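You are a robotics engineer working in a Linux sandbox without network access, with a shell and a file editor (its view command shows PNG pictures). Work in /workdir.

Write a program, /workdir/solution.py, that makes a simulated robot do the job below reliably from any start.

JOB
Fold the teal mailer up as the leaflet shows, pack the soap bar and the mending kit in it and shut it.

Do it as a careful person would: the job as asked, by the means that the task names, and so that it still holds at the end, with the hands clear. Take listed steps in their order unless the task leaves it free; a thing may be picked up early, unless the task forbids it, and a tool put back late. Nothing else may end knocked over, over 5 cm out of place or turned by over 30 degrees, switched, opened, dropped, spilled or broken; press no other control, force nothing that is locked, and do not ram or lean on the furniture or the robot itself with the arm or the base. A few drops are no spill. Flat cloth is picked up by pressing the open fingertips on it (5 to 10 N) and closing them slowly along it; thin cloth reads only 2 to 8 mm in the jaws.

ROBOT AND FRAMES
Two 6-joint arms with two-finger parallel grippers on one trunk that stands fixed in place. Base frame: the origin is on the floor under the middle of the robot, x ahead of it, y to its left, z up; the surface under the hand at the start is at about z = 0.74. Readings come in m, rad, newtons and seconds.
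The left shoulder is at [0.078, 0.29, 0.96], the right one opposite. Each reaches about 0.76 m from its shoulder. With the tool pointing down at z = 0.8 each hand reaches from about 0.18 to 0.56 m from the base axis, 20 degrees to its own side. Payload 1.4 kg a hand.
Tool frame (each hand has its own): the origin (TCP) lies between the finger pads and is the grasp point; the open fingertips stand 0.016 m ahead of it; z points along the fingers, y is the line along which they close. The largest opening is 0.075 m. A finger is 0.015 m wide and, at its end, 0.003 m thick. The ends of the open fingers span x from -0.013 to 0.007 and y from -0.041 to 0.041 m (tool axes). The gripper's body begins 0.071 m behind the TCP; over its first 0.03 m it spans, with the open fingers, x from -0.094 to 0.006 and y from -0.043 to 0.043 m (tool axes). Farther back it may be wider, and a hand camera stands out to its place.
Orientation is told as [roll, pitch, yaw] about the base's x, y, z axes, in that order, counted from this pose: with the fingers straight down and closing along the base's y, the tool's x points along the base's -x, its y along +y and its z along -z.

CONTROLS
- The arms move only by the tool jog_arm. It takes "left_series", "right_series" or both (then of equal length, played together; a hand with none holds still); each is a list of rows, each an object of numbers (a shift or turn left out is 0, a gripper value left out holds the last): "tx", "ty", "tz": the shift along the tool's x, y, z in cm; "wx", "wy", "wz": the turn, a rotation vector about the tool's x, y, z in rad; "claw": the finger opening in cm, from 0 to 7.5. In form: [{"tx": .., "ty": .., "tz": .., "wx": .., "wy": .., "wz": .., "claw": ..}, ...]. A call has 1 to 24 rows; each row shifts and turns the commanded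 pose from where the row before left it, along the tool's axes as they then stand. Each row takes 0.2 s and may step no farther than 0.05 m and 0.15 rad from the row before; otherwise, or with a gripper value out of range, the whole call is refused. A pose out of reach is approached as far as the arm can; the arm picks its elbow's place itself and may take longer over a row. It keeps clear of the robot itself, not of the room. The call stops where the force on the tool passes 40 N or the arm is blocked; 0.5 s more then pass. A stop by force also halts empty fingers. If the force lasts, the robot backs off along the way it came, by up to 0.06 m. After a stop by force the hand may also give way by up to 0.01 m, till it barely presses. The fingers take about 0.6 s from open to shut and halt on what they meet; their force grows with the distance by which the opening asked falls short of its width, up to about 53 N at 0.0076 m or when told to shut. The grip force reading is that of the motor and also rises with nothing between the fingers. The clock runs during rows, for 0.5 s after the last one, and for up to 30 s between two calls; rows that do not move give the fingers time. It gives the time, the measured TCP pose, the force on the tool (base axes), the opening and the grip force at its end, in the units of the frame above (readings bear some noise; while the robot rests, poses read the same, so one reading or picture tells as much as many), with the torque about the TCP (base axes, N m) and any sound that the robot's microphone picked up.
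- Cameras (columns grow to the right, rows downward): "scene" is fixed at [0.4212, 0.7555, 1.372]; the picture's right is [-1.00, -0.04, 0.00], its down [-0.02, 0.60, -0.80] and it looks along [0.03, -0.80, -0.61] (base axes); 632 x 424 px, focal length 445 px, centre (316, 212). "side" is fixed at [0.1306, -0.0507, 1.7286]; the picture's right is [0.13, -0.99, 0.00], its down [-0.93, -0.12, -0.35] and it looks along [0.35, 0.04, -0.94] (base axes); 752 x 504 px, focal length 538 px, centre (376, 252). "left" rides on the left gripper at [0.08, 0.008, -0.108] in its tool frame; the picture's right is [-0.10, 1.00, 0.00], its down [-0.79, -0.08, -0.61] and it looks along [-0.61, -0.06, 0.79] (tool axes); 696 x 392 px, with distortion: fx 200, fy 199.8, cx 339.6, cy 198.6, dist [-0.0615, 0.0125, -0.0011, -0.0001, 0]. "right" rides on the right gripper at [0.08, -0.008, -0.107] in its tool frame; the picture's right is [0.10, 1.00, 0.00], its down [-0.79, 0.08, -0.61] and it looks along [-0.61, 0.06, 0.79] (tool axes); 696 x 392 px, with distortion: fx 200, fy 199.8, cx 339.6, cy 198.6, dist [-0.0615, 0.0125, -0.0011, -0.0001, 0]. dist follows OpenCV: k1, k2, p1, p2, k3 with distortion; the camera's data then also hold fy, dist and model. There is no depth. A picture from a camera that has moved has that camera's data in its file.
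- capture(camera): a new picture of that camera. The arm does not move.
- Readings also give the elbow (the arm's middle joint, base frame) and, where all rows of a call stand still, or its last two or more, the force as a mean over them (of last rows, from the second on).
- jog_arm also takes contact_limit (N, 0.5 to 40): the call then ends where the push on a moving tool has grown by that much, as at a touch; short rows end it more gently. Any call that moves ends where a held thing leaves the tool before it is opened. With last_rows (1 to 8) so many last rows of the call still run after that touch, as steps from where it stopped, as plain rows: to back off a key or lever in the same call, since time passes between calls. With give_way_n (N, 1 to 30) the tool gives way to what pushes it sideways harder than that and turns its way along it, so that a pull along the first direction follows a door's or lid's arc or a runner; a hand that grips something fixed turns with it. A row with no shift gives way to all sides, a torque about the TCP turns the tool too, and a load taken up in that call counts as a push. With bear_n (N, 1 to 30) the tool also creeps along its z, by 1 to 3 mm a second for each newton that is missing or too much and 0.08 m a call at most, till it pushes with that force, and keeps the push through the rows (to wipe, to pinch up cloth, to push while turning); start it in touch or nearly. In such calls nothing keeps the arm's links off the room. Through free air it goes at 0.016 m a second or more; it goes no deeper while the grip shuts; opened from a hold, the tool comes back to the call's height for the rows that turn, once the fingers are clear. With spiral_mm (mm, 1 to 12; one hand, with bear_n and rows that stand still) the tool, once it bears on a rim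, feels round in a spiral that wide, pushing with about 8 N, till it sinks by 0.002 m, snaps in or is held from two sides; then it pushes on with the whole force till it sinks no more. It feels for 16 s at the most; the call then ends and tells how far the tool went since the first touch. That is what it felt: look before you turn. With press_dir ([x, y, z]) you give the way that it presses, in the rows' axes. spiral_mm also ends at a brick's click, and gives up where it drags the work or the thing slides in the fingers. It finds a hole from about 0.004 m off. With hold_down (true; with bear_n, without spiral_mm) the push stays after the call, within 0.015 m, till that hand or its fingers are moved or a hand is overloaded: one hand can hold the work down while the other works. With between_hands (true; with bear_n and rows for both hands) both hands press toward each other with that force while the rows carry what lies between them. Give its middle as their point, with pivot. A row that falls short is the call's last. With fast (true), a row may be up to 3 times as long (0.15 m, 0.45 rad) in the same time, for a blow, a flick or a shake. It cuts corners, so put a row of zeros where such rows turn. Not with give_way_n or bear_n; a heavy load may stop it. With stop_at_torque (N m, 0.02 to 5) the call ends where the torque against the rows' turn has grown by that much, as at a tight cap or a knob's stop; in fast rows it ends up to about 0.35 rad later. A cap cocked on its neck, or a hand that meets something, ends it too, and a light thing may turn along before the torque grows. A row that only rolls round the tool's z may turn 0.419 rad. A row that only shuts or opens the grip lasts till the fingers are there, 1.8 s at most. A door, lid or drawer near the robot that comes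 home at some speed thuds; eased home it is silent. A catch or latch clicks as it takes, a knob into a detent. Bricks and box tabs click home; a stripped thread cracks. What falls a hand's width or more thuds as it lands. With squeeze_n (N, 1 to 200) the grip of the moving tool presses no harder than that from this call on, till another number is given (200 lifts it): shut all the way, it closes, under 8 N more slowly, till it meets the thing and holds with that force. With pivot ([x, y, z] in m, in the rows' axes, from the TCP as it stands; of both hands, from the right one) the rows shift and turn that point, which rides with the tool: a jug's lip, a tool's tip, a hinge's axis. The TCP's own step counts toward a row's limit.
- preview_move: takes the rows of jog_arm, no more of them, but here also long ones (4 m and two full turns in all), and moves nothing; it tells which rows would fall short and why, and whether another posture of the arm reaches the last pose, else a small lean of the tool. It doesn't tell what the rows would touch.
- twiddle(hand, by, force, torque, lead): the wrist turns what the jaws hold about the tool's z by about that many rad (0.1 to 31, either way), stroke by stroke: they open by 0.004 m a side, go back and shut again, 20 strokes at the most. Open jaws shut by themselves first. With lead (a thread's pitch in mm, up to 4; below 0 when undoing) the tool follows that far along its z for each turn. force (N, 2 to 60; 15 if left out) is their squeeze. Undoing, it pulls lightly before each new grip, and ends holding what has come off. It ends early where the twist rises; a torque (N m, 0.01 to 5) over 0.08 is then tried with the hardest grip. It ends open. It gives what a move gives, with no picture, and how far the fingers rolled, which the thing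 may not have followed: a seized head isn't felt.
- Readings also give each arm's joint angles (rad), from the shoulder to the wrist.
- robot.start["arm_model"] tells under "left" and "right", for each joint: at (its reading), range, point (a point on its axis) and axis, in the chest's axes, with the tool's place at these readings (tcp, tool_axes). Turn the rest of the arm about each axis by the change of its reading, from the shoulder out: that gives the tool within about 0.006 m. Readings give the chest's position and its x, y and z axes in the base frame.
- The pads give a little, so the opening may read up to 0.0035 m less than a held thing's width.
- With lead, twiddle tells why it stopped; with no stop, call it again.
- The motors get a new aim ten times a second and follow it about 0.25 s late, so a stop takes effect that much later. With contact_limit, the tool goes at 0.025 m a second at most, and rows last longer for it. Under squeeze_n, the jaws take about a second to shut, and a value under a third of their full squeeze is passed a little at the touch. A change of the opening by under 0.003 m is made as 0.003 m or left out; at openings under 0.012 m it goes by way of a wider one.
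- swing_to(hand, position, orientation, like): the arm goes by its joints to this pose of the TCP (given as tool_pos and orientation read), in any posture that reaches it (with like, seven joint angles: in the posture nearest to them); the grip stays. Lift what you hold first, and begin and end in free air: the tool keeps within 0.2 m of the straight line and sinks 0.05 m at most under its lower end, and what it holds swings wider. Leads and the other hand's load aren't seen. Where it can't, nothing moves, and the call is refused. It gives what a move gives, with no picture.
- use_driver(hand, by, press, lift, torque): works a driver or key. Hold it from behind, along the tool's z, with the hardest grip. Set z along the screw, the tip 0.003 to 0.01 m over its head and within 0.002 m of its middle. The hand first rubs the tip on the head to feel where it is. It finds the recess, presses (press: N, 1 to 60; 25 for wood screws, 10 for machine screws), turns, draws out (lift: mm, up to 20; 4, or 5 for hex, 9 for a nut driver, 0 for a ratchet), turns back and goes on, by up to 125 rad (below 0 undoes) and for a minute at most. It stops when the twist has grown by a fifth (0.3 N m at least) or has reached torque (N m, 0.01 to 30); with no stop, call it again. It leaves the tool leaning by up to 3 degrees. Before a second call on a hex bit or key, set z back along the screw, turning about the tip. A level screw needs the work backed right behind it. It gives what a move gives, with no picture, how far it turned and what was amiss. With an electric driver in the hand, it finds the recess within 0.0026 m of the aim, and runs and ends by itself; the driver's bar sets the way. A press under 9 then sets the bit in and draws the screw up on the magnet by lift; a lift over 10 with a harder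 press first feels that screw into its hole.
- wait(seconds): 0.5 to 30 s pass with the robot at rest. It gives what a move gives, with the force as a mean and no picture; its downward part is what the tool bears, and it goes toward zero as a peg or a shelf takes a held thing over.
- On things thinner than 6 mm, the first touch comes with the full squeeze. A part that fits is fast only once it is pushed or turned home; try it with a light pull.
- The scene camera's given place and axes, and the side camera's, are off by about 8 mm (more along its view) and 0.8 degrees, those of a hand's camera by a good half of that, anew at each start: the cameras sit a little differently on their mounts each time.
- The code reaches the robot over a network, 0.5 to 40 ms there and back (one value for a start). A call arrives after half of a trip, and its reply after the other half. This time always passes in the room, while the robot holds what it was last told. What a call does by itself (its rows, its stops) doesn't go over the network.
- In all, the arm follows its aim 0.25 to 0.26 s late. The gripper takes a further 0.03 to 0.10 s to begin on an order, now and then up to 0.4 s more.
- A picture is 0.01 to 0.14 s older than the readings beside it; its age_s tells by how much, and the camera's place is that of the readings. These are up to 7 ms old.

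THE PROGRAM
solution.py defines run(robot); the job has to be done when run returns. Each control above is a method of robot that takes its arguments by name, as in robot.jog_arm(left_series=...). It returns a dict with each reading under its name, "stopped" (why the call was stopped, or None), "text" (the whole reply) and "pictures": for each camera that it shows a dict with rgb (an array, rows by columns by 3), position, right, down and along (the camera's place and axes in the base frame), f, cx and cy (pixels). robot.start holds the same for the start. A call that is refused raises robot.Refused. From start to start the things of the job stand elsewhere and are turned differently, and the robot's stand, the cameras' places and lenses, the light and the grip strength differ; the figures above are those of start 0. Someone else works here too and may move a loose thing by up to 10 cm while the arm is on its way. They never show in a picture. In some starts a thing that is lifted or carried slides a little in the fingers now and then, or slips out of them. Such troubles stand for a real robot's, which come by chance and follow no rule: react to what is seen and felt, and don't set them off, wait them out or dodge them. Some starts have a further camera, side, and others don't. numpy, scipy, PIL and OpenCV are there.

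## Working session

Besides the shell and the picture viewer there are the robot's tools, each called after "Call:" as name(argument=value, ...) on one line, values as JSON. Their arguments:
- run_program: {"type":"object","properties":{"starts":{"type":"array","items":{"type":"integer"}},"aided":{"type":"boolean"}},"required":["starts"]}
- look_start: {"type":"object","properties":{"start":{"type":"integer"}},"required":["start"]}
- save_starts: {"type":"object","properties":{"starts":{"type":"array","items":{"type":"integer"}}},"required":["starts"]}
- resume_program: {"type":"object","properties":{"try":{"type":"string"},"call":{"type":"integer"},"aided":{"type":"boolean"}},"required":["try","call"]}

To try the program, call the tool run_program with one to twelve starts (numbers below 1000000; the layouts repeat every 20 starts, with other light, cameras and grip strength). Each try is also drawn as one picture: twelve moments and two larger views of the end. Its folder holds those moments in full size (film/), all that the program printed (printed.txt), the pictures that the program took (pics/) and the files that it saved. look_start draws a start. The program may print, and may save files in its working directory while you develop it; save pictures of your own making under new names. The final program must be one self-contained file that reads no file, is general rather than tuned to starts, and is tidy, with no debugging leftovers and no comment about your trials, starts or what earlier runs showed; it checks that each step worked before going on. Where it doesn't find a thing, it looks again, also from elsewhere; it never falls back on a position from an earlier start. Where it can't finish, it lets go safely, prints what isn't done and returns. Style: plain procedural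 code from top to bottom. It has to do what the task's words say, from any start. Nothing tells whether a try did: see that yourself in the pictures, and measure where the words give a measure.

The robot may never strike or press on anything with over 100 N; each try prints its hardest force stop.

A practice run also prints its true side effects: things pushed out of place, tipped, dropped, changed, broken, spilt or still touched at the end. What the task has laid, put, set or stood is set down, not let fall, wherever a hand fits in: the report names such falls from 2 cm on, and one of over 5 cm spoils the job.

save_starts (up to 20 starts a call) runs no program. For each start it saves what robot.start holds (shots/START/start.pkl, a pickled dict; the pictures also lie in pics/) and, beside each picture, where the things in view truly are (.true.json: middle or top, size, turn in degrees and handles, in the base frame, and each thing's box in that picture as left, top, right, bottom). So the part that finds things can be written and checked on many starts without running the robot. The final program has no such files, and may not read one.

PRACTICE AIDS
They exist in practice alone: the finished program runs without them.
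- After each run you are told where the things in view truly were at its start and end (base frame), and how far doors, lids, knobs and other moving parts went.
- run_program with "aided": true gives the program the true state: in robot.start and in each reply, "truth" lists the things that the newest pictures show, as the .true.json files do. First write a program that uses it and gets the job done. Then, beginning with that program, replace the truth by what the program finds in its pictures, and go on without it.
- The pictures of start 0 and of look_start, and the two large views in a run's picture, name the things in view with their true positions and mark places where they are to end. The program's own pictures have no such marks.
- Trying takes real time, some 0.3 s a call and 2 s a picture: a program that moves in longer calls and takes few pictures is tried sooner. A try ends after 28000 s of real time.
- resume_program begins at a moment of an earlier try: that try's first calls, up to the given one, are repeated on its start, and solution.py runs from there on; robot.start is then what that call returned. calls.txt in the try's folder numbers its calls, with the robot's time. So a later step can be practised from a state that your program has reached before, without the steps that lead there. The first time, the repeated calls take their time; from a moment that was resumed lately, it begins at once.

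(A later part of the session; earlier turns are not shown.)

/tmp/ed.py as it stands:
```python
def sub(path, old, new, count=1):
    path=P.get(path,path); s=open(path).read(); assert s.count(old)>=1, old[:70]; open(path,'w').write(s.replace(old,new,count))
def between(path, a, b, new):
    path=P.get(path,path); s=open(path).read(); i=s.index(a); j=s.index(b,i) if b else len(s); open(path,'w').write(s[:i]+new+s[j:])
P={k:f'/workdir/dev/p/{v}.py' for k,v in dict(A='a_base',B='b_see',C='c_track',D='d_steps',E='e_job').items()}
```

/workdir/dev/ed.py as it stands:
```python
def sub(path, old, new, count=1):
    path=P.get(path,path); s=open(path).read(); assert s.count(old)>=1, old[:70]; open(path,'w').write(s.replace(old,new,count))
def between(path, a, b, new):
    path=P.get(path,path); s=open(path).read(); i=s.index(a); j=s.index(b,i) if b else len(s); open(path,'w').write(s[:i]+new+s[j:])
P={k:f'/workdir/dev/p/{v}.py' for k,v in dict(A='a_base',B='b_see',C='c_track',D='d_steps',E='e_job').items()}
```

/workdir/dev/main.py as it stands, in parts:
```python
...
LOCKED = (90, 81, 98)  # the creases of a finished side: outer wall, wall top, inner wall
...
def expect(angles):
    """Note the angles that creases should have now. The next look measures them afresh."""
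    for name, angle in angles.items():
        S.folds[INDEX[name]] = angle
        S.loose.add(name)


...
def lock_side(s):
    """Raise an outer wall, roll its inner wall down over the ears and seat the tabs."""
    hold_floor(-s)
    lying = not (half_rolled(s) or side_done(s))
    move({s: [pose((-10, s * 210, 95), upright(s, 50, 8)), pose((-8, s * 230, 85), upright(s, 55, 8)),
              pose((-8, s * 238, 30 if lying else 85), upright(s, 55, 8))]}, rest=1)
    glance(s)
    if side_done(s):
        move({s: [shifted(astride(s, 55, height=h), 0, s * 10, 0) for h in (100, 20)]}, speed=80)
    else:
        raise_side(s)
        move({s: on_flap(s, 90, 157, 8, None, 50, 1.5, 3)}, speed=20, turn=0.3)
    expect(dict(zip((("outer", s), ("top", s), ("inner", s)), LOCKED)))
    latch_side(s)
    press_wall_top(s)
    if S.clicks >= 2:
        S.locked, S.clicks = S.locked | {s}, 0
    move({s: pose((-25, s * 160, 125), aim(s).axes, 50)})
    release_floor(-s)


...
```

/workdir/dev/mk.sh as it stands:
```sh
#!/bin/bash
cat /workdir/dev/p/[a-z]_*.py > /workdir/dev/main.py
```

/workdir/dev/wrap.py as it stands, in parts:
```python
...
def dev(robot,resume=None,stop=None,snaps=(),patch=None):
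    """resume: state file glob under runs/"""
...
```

```bash
cd /workdir/dev; python - <<'EOF'
from ed import *
sub('D','''    expect(dict(zip((("outer", s), ("top", s), ("inner", s)), LOCKED)))
''','''    expect({**dict(zip((("outer", s), ("top", s), ("inner", s)), LOCKED)), "front": 88, "back": 88})
''')
EOF
./mk.sh; cat > ../solution.py <<'EOF'
import sys; sys.path.insert(0,'/workdir/dev')
from wrap import dev
def run(robot): dev(robot)
EOF
cp ../solution.py stub.py
```

```text
(no output)
```

Call:
run_program(starts=[1,2,3,5,10,12,15,17], aided=true)

```text
start 1: the program ran to its end; ended at 649 s after 366 calls; force stops 1, the hardest at 40 N; side effects: none; picture: runs/091_start1/film.png
truly, at the start (base frame, m): teal mailer middle [0.387, 0.164, 0.741], turned -119.0 degrees; soap bar middle [0.389, 0.405, 0.749], turned -18.0 degrees; teal mailer inside top [0.391, 0.162, 0.743], turned -119.0 degrees; mending kit middle [0.44, -0.246, 0.749], turned 104.0 degrees; teal mailer left front ear middle [0.365, 0.3, 0.741], turned to -0.0 degrees (shut 90.0, open 0.0); teal mailer front wall middle [0.312, 0.205, 0.741], turned to 0.0 degrees (shut 90.0, open 0.0); teal mailer left outer wall middle [0.445, 0.269, 0.741], turned to -0.0 degrees (shut 90.0, open 0.0); teal mailer left wall top middle [0.461, 0.3, 0.741], turned to 0.0 degrees (shut 90.0, open 0.0); teal mailer left inner wall middle [0.478, 0.33, 0.741], turned to 0.0 degrees (shut 90.0, open 0.0); teal mailer right front ear middle [0.261, 0.109, 0.741], turned to -0.0 degrees (shut 90.0, open 0.0); teal mailer left back ear middle [0.513, 0.219, 0.741], turned to 0.0 degrees (shut 90.0, open 0.0); teal mailer back wall middle [0.462, 0.123, 0.741], turned to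 -0.0 degrees (shut 90.0, open 0.0); teal mailer right outer wall middle [0.33, 0.058, 0.741], turned to -0.0 degrees (shut 90.0, open 0.0); teal mailer right wall top middle [0.313, 0.028, 0.741], turned to 0.0 degrees (shut 90.0, open 0.0); teal mailer right back ear middle [0.409, 0.028, 0.741], turned to 0.0 degrees (shut 90.0, open 0.0); teal mailer right inner wall middle [0.297, -0.002, 0.741], turned to 0.0 degrees (shut 90.0, open 0.0)
truly, at the end (base frame, m): teal mailer middle [0.437, 0.012, 0.741], turned -94.0 degrees; soap bar middle [0.389, 0.405, 0.749], turned -18.0 degrees; teal mailer inside top [0.441, 0.012, 0.743], turned -94.0 degrees; mending kit middle [0.438, -0.334, 0.749], turned -179.0 degrees; teal mailer left wall top middle [0.445, 0.142, 0.792], turned to 37.4 degrees (shut 90.0, open 0.0); teal mailer left inner wall middle [0.443, 0.113, 0.808], turned to 71.3 degrees (shut 90.0, open 0.0); teal mailer right inner wall middle [0.425, -0.175, 0.752], turned to 3.1 degrees (shut 90.0, open 0.0); teal mailer left front ear middle [0.407, 0.101, 0.775], turned to 85.5 degrees (shut 90.0, open 0.0); teal mailer right lid wing middle [0.517, -0.094, 0.851], turned to 0.5 degrees (shut 90.0, open 0.0); teal mailer left outer wall middle [0.443, 0.121, 0.765], turned to 48.7 degrees (shut 90.0, open 0.0); teal mailer right front ear middle [0.358, -0.087, 0.769], turned to -37.7 degrees (shut 90.0, open 0.0); teal mailer right wall top middle [0.427, -0.143, 0.743], turned to 13.2 degrees (shut 90.0, open 0.0); teal mailer left lid wing middle [0.522, 0.105, 0.855], turned to 22.9 degrees (shut 90.0, open 0.0); teal mailer right outer wall middle [0.429, -0.108, 0.742], turned to 0.3 degrees (shut 90.0, open 0.0); teal mailer left back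 ear middle [0.477, 0.096, 0.775], turned to 87.1 degrees (shut 90.0, open 0.0); teal mailer right back ear middle [0.503, -0.097, 0.769], turned to -36.3 degrees (shut 90.0, open 0.0)
truly, parts that move: teal mailer left front ear turns from 90 (shut) to 0 (open) degrees: -0 at the start, -77.6 to 166.5 on the way, 85.5 at the end; teal mailer front wall turns from 90 (shut) to 0 (open) degrees: 0 at the start, 0 to 161.5 on the way, 81.6 at the end; teal mailer left outer wall turns from 90 (shut) to 0 (open) degrees: -0 at the start, -4.7 to 90.9 on the way, 48.7 at the end; teal mailer left wall top turns from 90 (shut) to 0 (open) degrees: 0 at the start, 0 to 69.8 on the way, 37.4 at the end; teal mailer left inner wall turns from 90 (shut) to 0 (open) degrees: 0 at the start, 0 to 120.1 on the way, 71.3 at the end; teal mailer right front ear turns from 90 (shut) to 0 (open) degrees: -0 at the start, -77.6 to 6 on the way, -37.7 at the end; teal mailer left back ear turns from 90 (shut) to 0 (open) degrees: 0 at the start, -77.8 to 172 on the way, 87.1 at the end; teal mailer back wall turns from 90 (shut) to 0 (open) degrees: -0 at the start, -1.2 to 161.6 on the way, 81.1 at the end
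Trouble with raising the back wall: the mailer is not as it was.
Trouble with locking the left side: a move was cut short (stopped in row 3 (right hand): the force on the tool passed its limit at 40 N (the readings are from after the stop); the commanded pose is now the measured one).
Stopped: locking the left side does not succeed. Not done: locking the left side, turning the right ears in, locking the right side, packing the soap bar, packing the mending kit, folding the left wing, folding the right wing, folding the tuck flap, shutting the lid.

start 2: the program ran to its end; ended at 557 s after 301 calls; force stops 1, the hardest at 40 N; side effects: none; picture: runs/091_start2/film.png
truly, at the start (base frame, m): teal mailer middle [0.393, -0.157, 0.741], turned -78.0 degrees; soap bar middle [0.365, 0.246, 0.749], turned 29.0 degrees; teal mailer inside top [0.397, -0.156, 0.743], turned -78.0 degrees; mending kit middle [0.381, -0.439, 0.749], turned 48.0 degrees; teal mailer left front ear middle [0.288, -0.069, 0.741], turned to -0.0 degrees (shut 90.0, open 0.0); teal mailer left inner wall middle [0.353, 0.028, 0.741], turned to 0.0 degrees (shut 90.0, open 0.0); teal mailer left wall top middle [0.36, -0.006, 0.741], turned to 0.0 degrees (shut 90.0, open 0.0); teal mailer left outer wall middle [0.368, -0.04, 0.741], turned to -0.0 degrees (shut 90.0, open 0.0); teal mailer front wall middle [0.31, -0.175, 0.741], turned to 0.0 degrees (shut 90.0, open 0.0); teal mailer left back ear middle [0.452, -0.033, 0.741], turned to 0.0 degrees (shut 90.0, open 0.0); teal mailer back wall middle [0.477, -0.139, 0.741], turned to -0.0 degrees (shut 90.0, open 0.0); teal mailer left lid wing middle [0.538, -0.023, 0.741], turned to 0.0 degrees (shut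 90.0, open 0.0); teal mailer right front ear middle [0.334, -0.281, 0.741], turned to -0.0 degrees (shut 90.0, open 0.0); teal mailer right outer wall middle [0.418, -0.274, 0.741], turned to -0.0 degrees (shut 90.0, open 0.0); teal mailer lid middle [0.559, -0.121, 0.741], turned to -0.0 degrees (shut 90.0, open 0.0); teal mailer right inner wall middle [0.433, -0.342, 0.741], turned to 0.0 degrees (shut 90.0, open 0.0)
truly, at the end (base frame, m): teal mailer middle [0.426, 0.016, 0.741], turned -92.0 degrees; soap bar middle [0.375, 0.347, 0.749], turned 1.0 degrees; teal mailer inside top [0.43, 0.016, 0.743], turned -92.0 degrees; mending kit middle [0.381, -0.439, 0.749], turned 48.0 degrees; teal mailer left wall top middle [0.431, 0.147, 0.791], turned to 38.2 degrees (shut 90.0, open 0.0); teal mailer left inner wall middle [0.43, 0.119, 0.807], turned to 69.8 degrees (shut 90.0, open 0.0); teal mailer right inner wall middle [0.419, -0.171, 0.753], turned to 4.6 degrees (shut 90.0, open 0.0); teal mailer right lid wing middle [0.507, -0.088, 0.851], turned to 0.1 degrees (shut 90.0, open 0.0); teal mailer left front ear middle [0.395, 0.105, 0.774], turned to 83.9 degrees (shut 90.0, open 0.0); teal mailer left outer wall middle [0.43, 0.126, 0.765], turned to 47.0 degrees (shut 90.0, open 0.0); teal mailer right front ear middle [0.349, -0.085, 0.769], turned to -38.8 degrees (shut 90.0, open 0.0); teal mailer left lid wing middle [0.508, 0.112, 0.855], turned to 19.7 degrees (shut 90.0, open 0.0); teal mailer right wall top middle [0.42, -0.139, 0.742], turned to 13.6 degrees (shut 90.0, open 0.0); teal mailer right outer wall middle [0.421, -0.104, 0.742], turned to 0.1 degrees (shut 90.0, open 0.0); teal mailer left back ear middle [0.464, 0.101, 0.775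], turned to 85.0 degrees (shut 90.0, open 0.0); teal mailer right back ear middle [0.495, -0.09, 0.769], turned to -38.7 degrees (shut 90.0, open 0.0)
truly, parts that move: teal mailer left front ear turns from 90 (shut) to 0 (open) degrees: -0 at the start, -78.3 to 169.6 on the way, 83.9 at the end; teal mailer left inner wall turns from 90 (shut) to 0 (open) degrees: 0 at the start, 0 to 117.4 on the way, 69.8 at the end; teal mailer left wall top turns from 90 (shut) to 0 (open) degrees: 0 at the start, -0.2 to 71.9 on the way, 38.2 at the end; teal mailer left outer wall turns from 90 (shut) to 0 (open) degrees: -0 at the start, -2.8 to 91.3 on the way, 47 at the end; teal mailer front wall turns from 90 (shut) to 0 (open) degrees: 0 at the start, 0 to 161.6 on the way, 82.6 at the end; teal mailer left back ear turns from 90 (shut) to 0 (open) degrees: 0 at the start, -75.9 to 172 on the way, 85 at the end; teal mailer back wall turns from 90 (shut) to 0 (open) degrees: -0 at the start, -0.4 to 161.7 on the way, 82.2 at the end; teal mailer left lid wing turns from 90 (shut) to 0 (open) degrees: 0 at the start, 0 to 41.2 on the way, 19.7 at the end
Trouble with locking the left side: a move was cut short (stopped in row 2 (right hand): the force on the tool passed its limit at 40 N (the readings are from after the stop); the commanded pose is now the measured one).
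Stopped: locking the left side does not succeed. Not done: locking the left side, turning the right ears in, locking the right side, packing the soap bar, packing the mending kit, folding the left wing, folding the right wing, folding the tuck flap, shutting the lid.

start 3: the program ran to its end; ended at 754 s after 421 calls; force stops 1, the hardest at 40 N; side effects: none; picture: runs/091_start3/film.png
truly, at the start (base frame, m): teal mailer middle [0.275, 0.007, 0.741], turned -104.0 degrees; soap bar middle [0.402, 0.251, 0.749], turned -63.0 degrees; teal mailer inside top [0.279, 0.006, 0.743], turned -104.0 degrees; mending kit middle [0.37, -0.348, 0.749], turned 110.0 degrees; teal mailer left outer wall middle [0.303, 0.123, 0.741], turned to -0.0 degrees (shut 90.0, open 0.0); teal mailer left wall top middle [0.311, 0.157, 0.741], turned to 0.0 degrees (shut 90.0, open 0.0); teal mailer left back ear middle [0.382, 0.092, 0.741], turned to 0.0 degrees (shut 90.0, open 0.0); teal mailer left inner wall middle [0.319, 0.19, 0.741], turned to 0.0 degrees (shut 90.0, open 0.0); teal mailer left front ear middle [0.219, 0.132, 0.741], turned to -0.0 degrees (shut 90.0, open 0.0); teal mailer right wall top middle [0.238, -0.144, 0.741], turned to 0.0 degrees (shut 90.0, open 0.0); teal mailer right back ear middle [0.331, -0.119, 0.741], turned to 0.0 degrees (shut 90.0, open 0.0); teal mailer right inner wall middle [0.23, -0.177, 0.741], turned to 0.0 degrees (shut 90.0, open 0.0); teal mailer right outer wall middle [0.247, -0.11, 0.741], turned to -0.0 degrees (shut 90.0, open 0.0); teal mailer back wall middle [0.358, -0.014, 0.741], turned to -0.0 degrees (shut 90.0, open 0.0); teal mailer front wall middle [0.192, 0.027, 0.741],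 turned to 0.0 degrees (shut 90.0, open 0.0); teal mailer left lid wing middle [0.463, 0.064, 0.741], turned to 0.0 degrees (shut 90.0, open 0.0)
truly, at the end (base frame, m): teal mailer middle [0.438, -0.002, 0.741], turned -100.0 degrees; soap bar middle [0.399, 0.342, 0.749], turned 1.0 degrees; teal mailer inside top [0.442, -0.003, 0.743], turned -100.0 degrees; mending kit middle [0.37, -0.348, 0.749], turned 110.0 degrees; teal mailer left inner wall middle [0.456, 0.101, 0.807], turned to 72.3 degrees (shut 90.0, open 0.0); teal mailer left wall top middle [0.461, 0.128, 0.79], turned to 36.2 degrees (shut 90.0, open 0.0); teal mailer right lid wing middle [0.51, -0.117, 0.849], turned to 0.1 degrees (shut 90.0, open 0.0); teal mailer right inner wall middle [0.406, -0.187, 0.753], turned to 6.6 degrees (shut 90.0, open 0.0); teal mailer left front ear middle [0.419, 0.092, 0.775], turned to 79.1 degrees (shut 90.0, open 0.0); teal mailer right wall top middle [0.411, -0.155, 0.742], turned to 11.5 degrees (shut 90.0, open 0.0); teal mailer right front ear middle [0.348, -0.092, 0.769], turned to -37.7 degrees (shut 90.0, open 0.0); teal mailer left outer wall middle [0.457, 0.106, 0.764], turned to 45.8 degrees (shut 90.0, open 0.0); teal mailer right outer wall middle [0.417, -0.121, 0.742], turned to 0.2 degrees (shut 90.0, open 0.0); teal mailer right back ear middle [0.491, -0.118, 0.769], turned to -33.8 degrees (shut 90.0, open 0.0); teal mailer left lid wing middle [0.536, 0.08, 0.854], turned to 25.0 degrees (shut 90.0, open 0.0); teal mailer left back ear middle [0.488, 0.075, 0.775], turned to 89.1 degrees (shut 90.0, open 0.0)
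truly, parts that move: teal mailer left outer wall turns from 90 (shut) to 0 (open) degrees: -0 at the start, -1.6 to 91.3 on the way, 45.8 at the end; teal mailer left wall top turns from 90 (shut) to 0 (open) degrees: 0 at the start, 0 to 68.1 on the way, 36.2 at the end; teal mailer left back ear turns from 90 (shut) to 0 (open) degrees: 0 at the start, -71.4 to 172 on the way, 89.1 at the end; teal mailer left inner wall turns from 90 (shut) to 0 (open) degrees: 0 at the start, 0 to 121.9 on the way, 72.3 at the end; teal mailer left front ear turns from 90 (shut) to 0 (open) degrees: -0 at the start, -78.1 to 166.6 on the way, 79.1 at the end; teal mailer right wall top turns from 90 (shut) to 0 (open) degrees: 0 at the start, 0 to 27.3 on the way, 11.5 at the end; teal mailer right back ear turns from 90 (shut) to 0 (open) degrees: 0 at the start, -71.4 to 0.2 on the way, -33.8 at the end; teal mailer right inner wall turns from 90 (shut) to 0 (open) degrees: 0 at the start, 0 to 18.1 on the way, 6.6 at the end
Trouble with raising the back wall: the mailer is not as it was.
Trouble with raising the back wall: the mailer is not as it was.
Trouble with raising the back wall: the mailer is not as it was.
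Trouble with locking the left side: a move was cut short (stopped in row 3 (right hand): the force on the tool passed its limit at 40 N (the readings are from after the stop); the commanded pose is now the measured one).
Stopped: locking the left side does not succeed. Not done: locking the left side, turning the right ears in, locking the right side, packing the soap bar, packing the mending kit, folding the left wing, folding the right wing, folding the tuck flap, shutting the lid.

start 5: the program ran to its end; ended at 593 s after 323 calls; force stops 0; side effects: none; picture: runs/091_start5/film.png
truly, at the start (base frame, m): teal mailer middle [0.294, -0.078, 0.741], turned -84.0 degrees; soap bar middle [0.379, 0.27, 0.749], turned -45.0 degrees; teal mailer inside top [0.298, -0.077, 0.743], turned -84.0 degrees; mending kit middle [0.303, -0.382, 0.749], turned -108.0 degrees; teal mailer left outer wall middle [0.282, 0.042, 0.741], turned to -0.0 degrees (shut 90.0, open 0.0); teal mailer left wall top middle [0.278, 0.077, 0.741], turned to 0.0 degrees (shut 90.0, open 0.0); teal mailer left front ear middle [0.199, 0.022, 0.741], turned to -0.0 degrees (shut 90.0, open 0.0); teal mailer left inner wall middle [0.275, 0.111, 0.741], turned to 0.0 degrees (shut 90.0, open 0.0); teal mailer left back ear middle [0.367, 0.039, 0.741], turned to 0.0 degrees (shut 90.0, open 0.0); teal mailer front wall middle [0.209, -0.086, 0.741], turned to 0.0 degrees (shut 90.0, open 0.0); teal mailer back wall middle [0.379, -0.069, 0.741], turned to -0.0 degrees (shut 90.0, open 0.0); teal mailer right wall top middle [0.309, -0.232, 0.741], turned to 0.0 degrees (shut 90.0, open 0.0); teal mailer right inner wall middle [0.313, -0.266, 0.741], turned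 to 0.0 degrees (shut 90.0, open 0.0); teal mailer right outer wall middle [0.306, -0.197, 0.741], turned to -0.0 degrees (shut 90.0, open 0.0); teal mailer left lid wing middle [0.452, 0.039, 0.741], turned to 0.0 degrees (shut 90.0, open 0.0); teal mailer right front ear middle [0.221, -0.194, 0.741], turned to -0.0 degrees (shut 90.0, open 0.0)
truly, at the end (base frame, m): teal mailer middle [0.428, 0.002, 0.741], turned -95.0 degrees; soap bar middle [0.445, 0.346, 0.749], turned 2.0 degrees; teal mailer inside top [0.432, 0.002, 0.743], turned -95.0 degrees; mending kit middle [0.303, -0.382, 0.749], turned -108.0 degrees; teal mailer left inner wall middle [0.438, 0.108, 0.807], turned to 69.9 degrees (shut 90.0, open 0.0); teal mailer left wall top middle [0.44, 0.135, 0.79], turned to 37.9 degrees (shut 90.0, open 0.0); teal mailer right inner wall middle [0.411, -0.185, 0.752], turned to 5.5 degrees (shut 90.0, open 0.0); teal mailer right lid wing middle [0.507, -0.106, 0.85], turned to 0.3 degrees (shut 90.0, open 0.0); teal mailer left front ear middle [0.402, 0.094, 0.774], turned to 78.8 degrees (shut 90.0, open 0.0); teal mailer right front ear middle [0.346, -0.095, 0.769], turned to -38.3 degrees (shut 90.0, open 0.0); teal mailer right wall top middle [0.414, -0.152, 0.742], turned to 11.7 degrees (shut 90.0, open 0.0); teal mailer left outer wall middle [0.438, 0.112, 0.764], turned to 45.0 degrees (shut 90.0, open 0.0); teal mailer right outer wall middle [0.417, -0.117, 0.742], turned to 0.1 degrees (shut 90.0, open 0.0); teal mailer left lid wing middle [0.518, 0.093, 0.854], turned to 20.2 degrees (shut 90.0, open 0.0); teal mailer left back ear middle [0.471, 0.084, 0.775], turned to 89.0 degrees (shut 90.0, open 0.0); teal mailer right back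 ear middle [0.491, -0.108, 0.769], turned to -38.1 degrees (shut 90.0, open 0.0)
truly, parts that move: teal mailer left outer wall turns from 90 (shut) to 0 (open) degrees: -0 at the start, -5.7 to 91.4 on the way, 45 at the end; teal mailer left wall top turns from 90 (shut) to 0 (open) degrees: 0 at the start, 0 to 71.2 on the way, 37.9 at the end; teal mailer left front ear turns from 90 (shut) to 0 (open) degrees: -0 at the start, -77.7 to 168 on the way, 78.8 at the end; teal mailer left inner wall turns from 90 (shut) to 0 (open) degrees: 0 at the start, 0 to 117.3 on the way, 69.9 at the end; teal mailer left back ear turns from 90 (shut) to 0 (open) degrees: 0 at the start, -75.5 to 172 on the way, 89 at the end; teal mailer front wall turns from 90 (shut) to 0 (open) degrees: 0 at the start, 0 to 161.5 on the way, 82.7 at the end; teal mailer back wall turns from 90 (shut) to 0 (open) degrees: -0 at the start, -2.5 to 161.6 on the way, 81.1 at the end; teal mailer right wall top turns from 90 (shut) to 0 (open) degrees: 0 at the start, 0 to 26.8 on the way, 11.7 at the end
Trouble with making room by the soap bar: the soap bar is not in the fingers.
Stopped: locking the left side does not succeed. Not done: locking the left side, turning the right ears in, locking the right side, packing the soap bar, packing the mending kit, folding the left wing, folding the right wing, folding the tuck flap, shutting the lid.

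start 10: the program ran to its end; ended at 743 s after 424 calls; force stops 1, the hardest at 40 N; side effects: none; picture: runs/091_start10/film.png
truly, at the start (base frame, m): teal mailer middle [0.4, -0.009, 0.741], turned -28.0 degrees; soap bar middle [0.391, 0.327, 0.749], turned -91.0 degrees; teal mailer inside top [0.402, -0.005, 0.743], turned -28.0 degrees; mending kit middle [0.493, -0.361, 0.749], turned -144.0 degrees; teal mailer left back ear middle [0.343, 0.116, 0.741], turned to 0.0 degrees (shut 90.0, open 0.0); teal mailer left wall top middle [0.263, 0.063, 0.741], turned to -0.0 degrees (shut 90.0, open 0.0); teal mailer left inner wall middle [0.233, 0.078, 0.741], turned to -0.0 degrees (shut 90.0, open 0.0); teal mailer left lid wing middle [0.39, 0.188, 0.741], turned to 0.0 degrees (shut 90.0, open 0.0); teal mailer left outer wall middle [0.294, 0.047, 0.741], turned to -0.0 degrees (shut 90.0, open 0.0); teal mailer back wall middle [0.44, 0.067, 0.741], turned to -0.0 degrees (shut 90.0, open 0.0); teal mailer lid middle [0.479, 0.141, 0.741], turned to -0.0 degrees (shut 90.0, open 0.0); teal mailer left front ear middle [0.265, -0.033, 0.741], turned to -0.0 degrees (shut 90.0, open 0.0); teal mailer tuck flap middle [0.516, 0.212, 0.741], turned to -0.0 degrees (shut 90.0, open 0.0); teal mailer front wall middle [0.361, -0.084, 0.741], turned to 0.0 degrees (shut 90.0, open 0.0); teal mailer right back ear middle [0.536, 0.015, 0.741], turned to 0.0 degrees (shut 90.0, open 0.0); teal mailer right lid wing middle [0.568, 0.095, 0.741], turned to 0.0 degrees (shut 90.0, open 0.0)
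truly, at the end (base frame, m): teal mailer middle [0.438, -0.003, 0.741], turned -95.0 degrees; soap bar middle [0.391, 0.327, 0.749], turned -91.0 degrees; teal mailer inside top [0.442, -0.003, 0.743], turned -95.0 degrees; mending kit middle [0.493, -0.361, 0.749], turned -144.0 degrees; teal mailer left inner wall middle [0.447, 0.103, 0.807], turned to 70.4 degrees (shut 90.0, open 0.0); teal mailer left wall top middle [0.449, 0.13, 0.79], turned to 37.0 degrees (shut 90.0, open 0.0); teal mailer right inner wall middle [0.423, -0.19, 0.751], turned to 7.1 degrees (shut 90.0, open 0.0); teal mailer left front ear middle [0.411, 0.089, 0.774], turned to 79.1 degrees (shut 90.0, open 0.0); teal mailer right lid wing middle [0.519, -0.11, 0.85], turned to 0.2 degrees (shut 90.0, open 0.0); teal mailer left outer wall middle [0.448, 0.107, 0.764], turned to 44.9 degrees (shut 90.0, open 0.0); teal mailer right front ear middle [0.358, -0.1, 0.769], turned to -38.5 degrees (shut 90.0, open 0.0); teal mailer right wall top middle [0.426, -0.157, 0.742], turned to 8.6 degrees (shut 90.0, open 0.0); teal mailer left lid wing middle [0.528, 0.088, 0.854], turned to 23.3 degrees (shut 90.0, open 0.0); teal mailer right outer wall middle [0.429, -0.123, 0.742], turned to 0.3 degrees (shut 90.0, open 0.0); teal mailer left back ear middle [0.481, 0.079, 0.775], turned to 89.0 degrees (shut 90.0, open 0.0); teal mailer right back ear middle [0.502, -0.113, 0.769], turned to -36.2 degrees (shut 90.0, open 0.0)
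truly, parts that move: teal mailer left back ear turns from 90 (shut) to 0 (open) degrees: 0 at the start, -74.4 to 172 on the way, 89 at the end; teal mailer left wall top turns from 90 (shut) to 0 (open) degrees: -0 at the start, -0 to 69.5 on the way, 37 at the end; teal mailer left inner wall turns from 90 (shut) to 0 (open) degrees: -0 at the start, -0 to 118.4 on the way, 70.4 at the end; teal mailer left lid wing turns from 90 (shut) to 0 (open) degrees: 0 at the start, 0 to 45.1 on the way, 23.3 at the end; teal mailer left outer wall turns from 90 (shut) to 0 (open) degrees: -0 at the start, -0.2 to 91.3 on the way, 44.9 at the end; teal mailer back wall turns from 90 (shut) to 0 (open) degrees: -0 at the start, -0 to 161.1 on the way, 80.9 at the end; teal mailer lid turns from 90 (shut) to 0 (open) degrees: -0 at the start, -47.9 to 5.7 on the way, -19.9 at the end; teal mailer left front ear turns from 90 (shut) to 0 (open) degrees: -0 at the start, -78.1 to 167.3 on the way, 79.1 at the end
Trouble with raising the back wall: the mailer is not as it was.
Trouble with raising the back wall: the mailer is not as it was.
Trouble with raising the back wall: the mailer is not as it was.
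Trouble with locking the left side: a move was cut short (stopped in row 3 (right hand): the force on the tool passed its limit at 40 N (the readings are from after the stop); the commanded pose is now the measured one).
Stopped: locking the left side does not succeed. Not done: locking the left side, turning the right ears in, locking the right side, packing the soap bar, packing the mending kit, folding the left wing, folding the right wing, folding the tuck flap, shutting the lid.

start 12: the program ran to its end; ended at 614 s after 337 calls; force stops 0; side effects: none; picture: runs/091_start12/film.png
truly, at the start (base frame, m): teal mailer middle [0.472, -0.063, 0.741], turned -76.0 degrees; soap bar middle [0.442, 0.32, 0.749], turned -138.0 degrees; teal mailer inside top [0.476, -0.062, 0.743], turned -76.0 degrees; mending kit middle [0.466, -0.373, 0.749], turned -140.0 degrees; teal mailer front wall middle [0.389, -0.085, 0.741], turned to 0.0 degrees (shut 90.0, open 0.0); teal mailer right front ear middle [0.417, -0.19, 0.741], turned to -0.0 degrees (shut 90.0, open 0.0); teal mailer left front ear middle [0.363, 0.021, 0.741], turned to -0.0 degrees (shut 90.0, open 0.0); teal mailer right outer wall middle [0.502, -0.179, 0.741], turned to -0.0 degrees (shut 90.0, open 0.0); teal mailer right wall top middle [0.51, -0.213, 0.741], turned to 0.0 degrees (shut 90.0, open 0.0); teal mailer right inner wall middle [0.519, -0.246, 0.741], turned to 0.0 degrees (shut 90.0, open 0.0); teal mailer left outer wall middle [0.442, 0.053, 0.741], turned to -0.0 degrees (shut 90.0, open 0.0); teal mailer left wall top middle [0.433, 0.087, 0.741], turned to 0.0 degrees (shut 90.0, open 0.0); teal mailer back wall middle [0.555, -0.042, 0.741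], turned to -0.0 degrees (shut 90.0, open 0.0); teal mailer right back ear middle [0.58, -0.147, 0.741], turned to 0.0 degrees (shut 90.0, open 0.0); teal mailer left inner wall middle [0.424, 0.12, 0.741], turned to 0.0 degrees (shut 90.0, open 0.0); teal mailer left back ear middle [0.526, 0.063, 0.741], turned to 0.0 degrees (shut 90.0, open 0.0)
truly, at the end (base frame, m): teal mailer middle [0.43, 0.001, 0.741], turned -94.0 degrees; soap bar middle [0.439, 0.333, 0.749], turned 179.0 degrees; teal mailer inside top [0.434, 0.0, 0.743], turned -94.0 degrees; mending kit middle [0.466, -0.373, 0.749], turned -140.0 degrees; teal mailer left wall top middle [0.44, 0.131, 0.792], turned to 37.9 degrees (shut 90.0, open 0.0); teal mailer left inner wall middle [0.437, 0.103, 0.808], turned to 69.8 degrees (shut 90.0, open 0.0); teal mailer right inner wall middle [0.416, -0.186, 0.752], turned to 10.6 degrees (shut 90.0, open 0.0); teal mailer left front ear middle [0.403, 0.09, 0.774], turned to 86.1 degrees (shut 90.0, open 0.0); teal mailer right lid wing middle [0.506, -0.106, 0.852], turned to 0.5 degrees (shut 90.0, open 0.0); teal mailer left outer wall middle [0.438, 0.11, 0.765], turned to 48.1 degrees (shut 90.0, open 0.0); teal mailer right front ear middle [0.35, -0.097, 0.77], turned to -37.9 degrees (shut 90.0, open 0.0); teal mailer left lid wing middle [0.514, 0.093, 0.855], turned to 22.5 degrees (shut 90.0, open 0.0); teal mailer right wall top middle [0.418, -0.154, 0.742], turned to 7.2 degrees (shut 90.0, open 0.0); teal mailer right outer wall middle [0.421, -0.119, 0.742], turned to 0.2 degrees (shut 90.0, open 0.0); teal mailer left back ear middle [0.47, 0.083, 0.774], turned to 88.8 degrees (shut 90.0, open 0.0); teal mailer right back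 ear middle [0.494, -0.108, 0.77], turned to -38.4 degrees (shut 90.0, open 0.0)
truly, parts that move: teal mailer front wall turns from 90 (shut) to 0 (open) degrees: 0 at the start, 0 to 161.1 on the way, 83.6 at the end; teal mailer right front ear turns from 90 (shut) to 0 (open) degrees: -0 at the start, -75.6 to 6.7 on the way, -37.9 at the end; teal mailer left front ear turns from 90 (shut) to 0 (open) degrees: -0 at the start, -75.6 to 166.4 on the way, 86.1 at the end; teal mailer right outer wall turns from 90 (shut) to 0 (open) degrees: -0 at the start, -0 to 7.3 on the way, 0.2 at the end; teal mailer right wall top turns from 90 (shut) to 0 (open) degrees: 0 at the start, 0 to 19.4 on the way, 7.2 at the end; teal mailer right inner wall turns from 90 (shut) to 0 (open) degrees: 0 at the start, 0 to 25.4 on the way, 10.6 at the end; teal mailer left outer wall turns from 90 (shut) to 0 (open) degrees: -0 at the start, -0.7 to 91.5 on the way, 48.1 at the end; teal mailer left wall top turns from 90 (shut) to 0 (open) degrees: 0 at the start, 0 to 71.6 on the way, 37.9 at the end
Trouble with raising the back wall: the mailer is not as it was.
Stopped: locking the left side does not succeed. Not done: locking the left side, turning the right ears in, locking the right side, packing the soap bar, packing the mending kit, folding the left wing, folding the right wing, folding the tuck flap, shutting the lid.

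start 15: the program ran to its end; ended at 646 s after 346 calls; force stops 0; side effects: none; picture: runs/091_start15/film.png
truly, at the start (base frame, m): teal mailer middle [0.348, -0.006, 0.741], turned -124.0 degrees; soap bar middle [0.431, 0.367, 0.749], turned 149.0 degrees; teal mailer inside top [0.351, -0.009, 0.743], turned -124.0 degrees; mending kit middle [0.425, -0.328, 0.749], turned 140.0 degrees; teal mailer left front ear middle [0.34, 0.131, 0.741], turned to -0.0 degrees (shut 90.0, open 0.0); teal mailer left wall top middle [0.435, 0.121, 0.741], turned to 0.0 degrees (shut 90.0, open 0.0); teal mailer left outer wall middle [0.416, 0.093, 0.741], turned to -0.0 degrees (shut 90.0, open 0.0); teal mailer left inner wall middle [0.455, 0.15, 0.741], turned to 0.0 degrees (shut 90.0, open 0.0); teal mailer right wall top middle [0.26, -0.134, 0.741], turned to 0.0 degrees (shut 90.0, open 0.0); teal mailer right outer wall middle [0.28, -0.105, 0.741], turned to -0.0 degrees (shut 90.0, open 0.0); teal mailer right back ear middle [0.355, -0.144, 0.741], turned to 0.0 degrees (shut 90.0, open 0.0); teal mailer right inner wall middle [0.241, -0.162, 0.741], turned to 0.0 degrees (shut 90.0, open 0.0); teal mailer front wall middle [0.277, 0.042, 0.741], turned to 0.0 degrees (shut 90.0, open 0.0); teal mailer right front ear middle [0.217, -0.048, 0.741], turned to -0.0 degrees (shut 90.0, open 0.0); teal mailer right lid wing middle [0.431, -0.185, 0.741], turned to 0.0 degrees (shut 90.0, open 0.0); teal mailer left back ear middle [0.479, 0.036, 0.741], turned to 0.0 degrees (shut 90.0, open 0.0)
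truly, at the end (base frame, m): teal mailer middle [0.433, 0.008, 0.741], turned -94.0 degrees; soap bar middle [0.431, 0.367, 0.749], turned 149.0 degrees; teal mailer inside top [0.437, 0.007, 0.743], turned -94.0 degrees; mending kit middle [0.425, -0.328, 0.749], turned 140.0 degrees; teal mailer left inner wall middle [0.44, 0.113, 0.808], turned to 72.2 degrees (shut 90.0, open 0.0); teal mailer left wall top middle [0.442, 0.14, 0.79], turned to 34.1 degrees (shut 90.0, open 0.0); teal mailer right inner wall middle [0.421, -0.179, 0.753], turned to 5.0 degrees (shut 90.0, open 0.0); teal mailer right lid wing middle [0.511, -0.098, 0.852], turned to 0.0 degrees (shut 90.0, open 0.0); teal mailer left front ear middle [0.405, 0.098, 0.774], turned to 81.5 degrees (shut 90.0, open 0.0); teal mailer left outer wall middle [0.441, 0.118, 0.764], turned to 46.0 degrees (shut 90.0, open 0.0); teal mailer right front ear middle [0.354, -0.091, 0.769], turned to -36.9 degrees (shut 90.0, open 0.0); teal mailer right wall top middle [0.423, -0.147, 0.742], turned to 13.3 degrees (shut 90.0, open 0.0); teal mailer left lid wing middle [0.514, 0.099, 0.856], turned to 29.9 degrees (shut 90.0, open 0.0); teal mailer right outer wall middle [0.425, -0.112, 0.742], turned to 0.1 degrees (shut 90.0, open 0.0); teal mailer left back ear middle [0.474, 0.093, 0.775], turned to 82.4 degrees (shut 90.0, open 0.0); teal mailer right back ear middle [0.496, -0.102, 0.77], turned to -31.0 degrees (shut 90.0, open 0.0)
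truly, parts that move: teal mailer left front ear turns from 90 (shut) to 0 (open) degrees: -0 at the start, -77.1 to 169 on the way, 81.5 at the end; teal mailer left wall top turns from 90 (shut) to 0 (open) degrees: 0 at the start, 0 to 65.1 on the way, 34.1 at the end; teal mailer left outer wall turns from 90 (shut) to 0 (open) degrees: -0 at the start, -4.1 to 91.6 on the way, 46 at the end; teal mailer left inner wall turns from 90 (shut) to 0 (open) degrees: 0 at the start, 0 to 122 on the way, 72.2 at the end; teal mailer right wall top turns from 90 (shut) to 0 (open) degrees: 0 at the start, 0 to 28.4 on the way, 13.3 at the end; teal mailer right outer wall turns from 90 (shut) to 0 (open) degrees: -0 at the start, -0.1 to 6.1 on the way, 0.1 at the end; teal mailer right back ear turns from 90 (shut) to 0 (open) degrees: 0 at the start, -43 to 0 on the way, -31 at the end; teal mailer right inner wall turns from 90 (shut) to 0 (open) degrees: 0 at the start, 0 to 14.2 on the way, 5 at the end
Stopped: locking the left side does not succeed. Not done: locking the left side, turning the right ears in, locking the right side, packing the soap bar, packing the mending kit, folding the left wing, folding the right wing, folding the tuck flap, shutting the lid.

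start 17: the program ran to its end; ended at 408 s after 282 calls; force stops 0; side effects: none; picture: runs/091_start17/film.png
truly, at the start (base frame, m): teal mailer middle [0.466, 0.157, 0.741], turned -96.0 degrees; soap bar middle [0.395, 0.374, 0.749], turned -94.0 degrees; teal mailer inside top [0.47, 0.156, 0.743], turned -96.0 degrees; mending kit middle [0.498, -0.25, 0.749], turned -16.0 degrees; teal mailer left front ear middle [0.395, 0.274, 0.741], turned to -0.0 degrees (shut 90.0, open 0.0); teal mailer front wall middle [0.381, 0.166, 0.741], turned to 0.0 degrees (shut 90.0, open 0.0); teal mailer left outer wall middle [0.479, 0.276, 0.741], turned to -0.0 degrees (shut 90.0, open 0.0); striped t-shirt middle [0.518, -0.66, 0.772], its own corners (two of the hem, then the upper outer ends) [[0.439, -0.665, 0.741], [0.511, -0.656, 0.741], [0.568, -0.759, 0.741], [0.464, -0.584, 0.741]], the middle of its top edge [0.602, -0.683, 0.745], 20% lying open; teal mailer left wall top middle [0.483, 0.311, 0.741], turned to 0.0 degrees (shut 90.0, open 0.0); teal mailer right front ear middle [0.37, 0.058, 0.741], turned to -0.0 degrees (shut 90.0, open 0.0); teal mailer left inner wall middle [0.487, 0.345, 0.741], turned to 0.0 degrees (shut 90.0, open 0.0); teal mailer right outer wall middle [0.453, 0.037, 0.741], turned to -0.0 degrees (shut 90.0, open 0.0); teal mailer left back ear middle [0.562, 0.255, 0.741], turned to 0.0 degrees (shut 90.0, open 0.0); teal mailer back wall middle [0.551, 0.147, 0.741], turned to -0.0 degrees (shut 90.0, open 0.0); teal mailer right wall top middle [0.449, 0.003, 0.741], turned to 0.0 degrees (shut 90.0, open 0.0); teal mailer right inner wall middle [0.445, -0.031, 0.741], turned to 0.0 degrees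 (shut 90.0, open 0.0)
truly, at the end (base frame, m): teal mailer middle [0.386, -0.015, 0.743], turned -98.0 degrees; soap bar middle [0.395, 0.374, 0.749], turned -94.0 degrees; teal mailer inside top [0.39, -0.016, 0.744], turned -98.0 degrees; mending kit middle [0.48, -0.334, 0.749], turned 2.0 degrees; teal mailer right inner wall middle [0.36, -0.201, 0.754], turned to 6.9 degrees (shut 90.0, open 0.0); teal mailer right wall top middle [0.364, -0.168, 0.744], turned to 10.8 degrees (shut 90.0, open 0.0); teal mailer left inner wall middle [0.413, 0.171, 0.753], turned to 7.9 degrees (shut 90.0, open 0.0); teal mailer right outer wall middle [0.369, -0.134, 0.743], turned to 0.4 degrees (shut 90.0, open 0.0); teal mailer left wall top middle [0.408, 0.138, 0.744], turned to 8.6 degrees (shut 90.0, open 0.0); teal mailer left front ear middle [0.318, 0.104, 0.746], turned to 0.0 degrees (shut 90.0, open 0.0); teal mailer left outer wall middle [0.403, 0.104, 0.743], turned to 0.0 degrees (shut 90.0, open 0.0); teal mailer right front ear middle [0.288, -0.111, 0.746], turned to 1.3 degrees (shut 90.0, open 0.0); teal mailer right back ear middle [0.454, -0.135, 0.744], turned to 0.1 degrees (shut 90.0, open 0.0); teal mailer left back ear middle [0.485, 0.081, 0.744], turned to 0.2 degrees (shut 90.0, open 0.0); teal mailer front wall middle [0.302, -0.003, 0.746], turned to 1.1 degrees (shut 90.0, open 0.0); teal mailer right lid wing middle [0.54, -0.138, 0.749], turned to 0.1 degrees (shut 90.0, open 0.0)
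truly, parts that move: teal mailer left front ear turns from 90 (shut) to 0 (open) degrees: -0 at the start, -0 to 0.2 on the way, 0 at the end; teal mailer front wall turns from 90 (shut) to 0 (open) degrees: 0 at the start, 0 to 7.7 on the way, 1.1 at the end; teal mailer left outer wall turns from 90 (shut) to 0 (open) degrees: -0 at the start, -2.5 to 0.6 on the way, 0 at the end; teal mailer left wall top turns from 90 (shut) to 0 (open) degrees: 0 at the start, 0 to 9.7 on the way, 8.6 at the end; teal mailer right front ear turns from 90 (shut) to 0 (open) degrees: -0 at the start, -0 to 7.1 on the way, 1.3 at the end; teal mailer left inner wall turns from 90 (shut) to 0 (open) degrees: 0 at the start, 0 to 8.7 on the way, 7.9 at the end; teal mailer right outer wall turns from 90 (shut) to 0 (open) degrees: -0 at the start, -0 to 7.1 on the way, 0.4 at the end; teal mailer left back ear turns from 90 (shut) to 0 (open) degrees: 0 at the start, 0 to 0.3 on the way, 0.2 at the end
Trouble with raising the back wall: the mailer is not as it was.
Trouble with raising the back wall: the mailer is not as it was.
Trouble with raising the back wall: the mailer is not as it was.
Trouble with raising the back wall: the mailer is not as it was.
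Trouble with raising the back wall: the mailer is not as it was.
Stopped: raising the back wall does not succeed. Not done: raising the back wall, starting the front wall, raising the front wall, turning the left ears in, locking the left side, turning the right ears in, locking the right side, packing the soap bar, packing the mending kit, folding the left wing, folding the right wing, folding the tuck flap, shutting the lid.
```

```bash
cd /workdir/runs; awk '/== locking/{n++} n>=1&&n<=2' 091_start5/log.txt | grep -v "lift_off\|release_floor\|hold_floor\|survey:[0-9]* L\|back_off" | cut -c1-200; echo; cat 090_start5/log.txt | cut -c1-200
```

```text
== locking the left side call 177 t=308 real=578 clicks=0
#179 bear_down:859 R5,-41,14 e0,0,0 F0,0,-1 |  | 1,5,1,1
#180 bear_down:860 R-1,-44,0 e-6,-4,-3 F0,0,-19 |  | 1,5,1,1
#181 lock_side:1182 L-9,238,29 e-1,0,-1 F0,1,1 |  | 1,5,1,1
#182 LOOK glance:797<lock_side:1184 206/227 at 426,-4,-5 d1,0,0 err 1,5,1,0 |  
#183 raise_side:1142 L-10,208,10 e-2,0,-1 F0,0,0 |  | 1,5,1,0
#184 raise_side:1143 L-11,72,86 e-3,-3,4 F0,-1,-1 o65.3 | Lo=91 Lt=27 Li=12 Lfe=93 Lbe=93 | 1,5,1,0
#185 raise_side:1144 L-8,68,23 e0,0,1 F0,-3,-4 o43.2 | Lt=71 Li=70 Lfe=97 Lbe=97 | 1,5,1,0
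#186 lock_side:1189 L-8,75,18 e0,0,-1 F-1,-1,-1 o28.6 | Li=89 Lfe=94 Lbe=94 | 1,5,1,0
#187 ! latch_side:1158 stopped in row 5 (left hand): the held thing left the tool; the commanded pose is now the measured one
#188 latch_side:1158 L-5,84,15 e-4,2,1 F1,0,-1 o13.8 | Lt=68 Li=106 Lfe=90 Lbe=90 | 1,5,1,0
#189 latch_side:1159 L-7,85,15 e-1,1,-1 F0,0,1 o8.4 | Li=111 | 1,5,1,0
#190 latch_side:1160 L-7,92,14 e-1,7,-2 F-1,8,-4 o8.4 |  | 1,5,1,0
#191 latch_side:1161 L-8,97,10 e-2,8,-6 F-1,8,-4 o18.9 |  | 1,6,1,0
#192 latch_side:1162 L-7,94,11 e-1,5,-5 F-2,3,0 o18.6 |  | 1,6,1,0
#193 latch_side:1163 L-1,75,15 e1,0,1 F0,0,0 o29.7 | Lo=89 Lt=59 Li=101 | 1,6,1,0
#194 latch_side:1164 L-1,75,106 e1,0,2 F0,0,0 o29.7 | Lo=50 Lt=38 Li=66 | 1,5,1,0
#195 press_wall_top:1170 L-1,86,77 e-1,0,-1 F0,0,0 o49.7 | Li=68 | 1,5,1,0
#196 press_wall_top:1172 L0,88,68 e0,1,2 F0,0,-7 o49.7 | Lt=43 Li=75 Lfe=87 | 1,5,1,0
#197 press_wall_top:1172 L-1,88,67 e-1,2,1 F0,-1,-12 o49.7 | Lo=48 | 1,5,1,0
#198 press_wall_top:1172 L-1,90,66 e-1,3,0 F0,-1,-16 o49.7 | F=82 Lfe=84 Lbe=87 | 1,5,1,0
#200 lock_side:1195 L-26,162,125 e-1,2,0 F0,0,-1 o49.7 |  | 1,5,1,0
#207 LOOK survey:783<attempt:1519 480/589 at 426,-3,-6 d0,1,0 err 1,4,1,1 | F=82 B=81 Lo=46(47) Lt=59(38) Li=45(66) Lbe=91(86) 
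== locking the left side call 207 t=368 real=707 clicks=0
#209 bear_down:859 R3,-40,13 e-2,0,-1 F0,0,1 |  | 1,4,1,1
#210 bear_down:860 R-3,-44,0 e-8,-4,-3 F0,0,-18 |  | 1,4,1,1
#211 lock_side:1182 L-9,240,83 e-1,2,-2 F1,0,1 |  | 1,4,1,1
#212 LOOK glance:797<lock_side:1184 204/249 at 426,-3,-6 d0,0,0 err 1,4,1,1 | Lt=59(38) Lbe=91(86) 
#213 raise_side:1132 L-8,103,59 e-2,-1,-2 F0,0,0 |  | 1,4,1,1
#214 raise_side:1133 L-11,67,78 e-5,0,-1 F1,-3,0 | Lo=91 Lfe=92 Lbe=92 | 1,4,1,1
#215 raise_side:1134 L-24,69,8 e-16,0,-17 F-1,0,1 o43.7 | Lo=88 Lt=53 Li=95 Lfe=89 Lbe=89 | 1,4,1,1
#216 lock_side:1189 L-24,76,5 e-16,1,-14 F1,0,1 o29.4 | Lt=57 Li=105 | 1,4,1,1
#217 latch_side:1158 L-11,85,7 e-10,2,-7 F0,0,2 o12.7 | Lo=90 Lt=63 Li=113 | 2,4,1,1
#218 latch_side:1159 L-13,85,7 e-7,0,-9 F-1,1,4 o8.6 |  | 1,4,1,1
#219 latch_side:1160 L-13,91,6 e-7,7,-10 F-1,9,-1 o8.6 |  | 1,4,1,1
#220 latch_side:1161 L-14,96,5 e-8,7,-11 F-1,8,-2 o18.9 | Lt=66 | 1,5,1,1
#221 latch_side:1162 L-12,93,6 e-6,4,-10 F-1,3,2 o18.6 |  | 1,5,1,1
#222 latch_side:1163 L-1,74,14 e1,-1,0 F0,0,0 o30.0 | Lt=57 Li=103 | 2,5,1,1
#223 latch_side:1164 L1,77,105 e3,2,1 F0,0,0 o29.7 | Lo=51 Lt=38 Li=68 | 2,4,1,1
#224 press_wall_top:1170 L1,87,78 e1,1,0 F0,0,0 o49.7 |  | 2,4,1,1
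#225 press_wall_top:1172 L1,88,68 e1,1,2 F0,0,-7 o49.7 | Lo=48 Lt=43 Li=76 Lfe=87 | 2,4,1,1
#226 press_wall_top:1172 L1,90,66 e1,3,0 F0,-1,-12 o49.7 | Lfe=84 | 2,4,1,1
#227 press_wall_top:1172 L1,93,65 e1,6,-1 F0,-1,-16 o49.7 | Lo=44 Lfe=79 | 2,4,1,1
#229 lock_side:1195 L-24,160,122 e1,0,-3 F0,0,1 o49.7 |  | 2,4,1,1
#234 LOOK survey:783<attempt:1519 481/591 at 426,-3,-6 d1,0,0 err 1,4,1,1 | F=83 B=82 Lo=43(45) Lt=60(38) Li=47(68) Lfe=86(80) 

#176 raise_side:1158 L-10,209,10 e-2,1,-1 F0,0,0 | F=87 B=86 lid=-20 Lo=4 Lt=15 Li=3 Lbe=91 Rt=11 Rfe=-39 Rbe=-39 | -1,5,1,1
#177 raise_side:1159 L-12,72,87 e-4,-3,5 F0,-2,-1 o65.1 | Lo=90 Lt=29 Li=9 Lfe=90 Lw=22 | -1,5,1,1
#178 raise_side:1160 L-10,68,21 e-2,-1,-1 F0,-2,-3 o45.4 | Lt=98 Li=41 | -1,5,1,1
#179 !  stopped in row 8 (left hand): the held thing left the tool; the commanded pose is now the measured one
#180  L-9,84,16 e-7,1,3 F1,0,-2 o13.5 | Lt=71 Li=104 | 0,5,1,1
   grip 6.2 70.8 104.0 89.5
#181  L-9,85,17 e-4,0,1 F0,0,0 o8.6 | Lt=68 Li=112 | 0,5,1,1
   grip 33.3 68.3 111.7 90.0
#182  L-10,91,15 e-4,7,-1 F0,9,-5 o8.6 |  | 0,5,1,1
   grip 33.2 68.7 111.3 90.0
#183  L-10,96,12 e-4,7,-4 F-1,8,-5 o18.4 | Lt=76 Li=104 | 0,5,1,1
   grip 3.7 76.4 103.8 89.7
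#184  L-8,93,13 e-2,4,-3 F-1,3,-1 o18.1 |  | 0,5,1,1
   grip 1.7 76.7 103.5 89.7
#185  L-2,75,13 e0,0,-1 F0,0,1 o30.0 | Lw=18 | 0,5,1,1
   grip 0.1 76.8 102.4 89.7
#186  L-1,75,105 e1,0,0 F0,0,0 o30.0 |  | 0,5,1,1
   grip 0.1 76.8 102.4 89.7
#187  L1,87,77 e1,0,0 F0,0,0 o48.9 |  | 0,5,1,1
#188  L-1,89,66 e-1,2,0 F0,-1,-3 o48.9 | Lt=79 Li=100 | 0,5,1,1
   grip 0.0 79.0 100.2 89.6
#189 !  heard: click, click
#189  L-1,89,66 e-1,2,0 F0,-1,-5 o48.6 |  | 0,5,1,1
   grip 0.0 80.8 98.5 89.8
#190 lift_off:861 L2,88,110 e2,2,-1 F0,0,0 o48.9 | B=88 | 0,5,1,1
   grip 0.0 80.8 98.5 89.6
== end call 190 t=347 real=66 clicks=2
```

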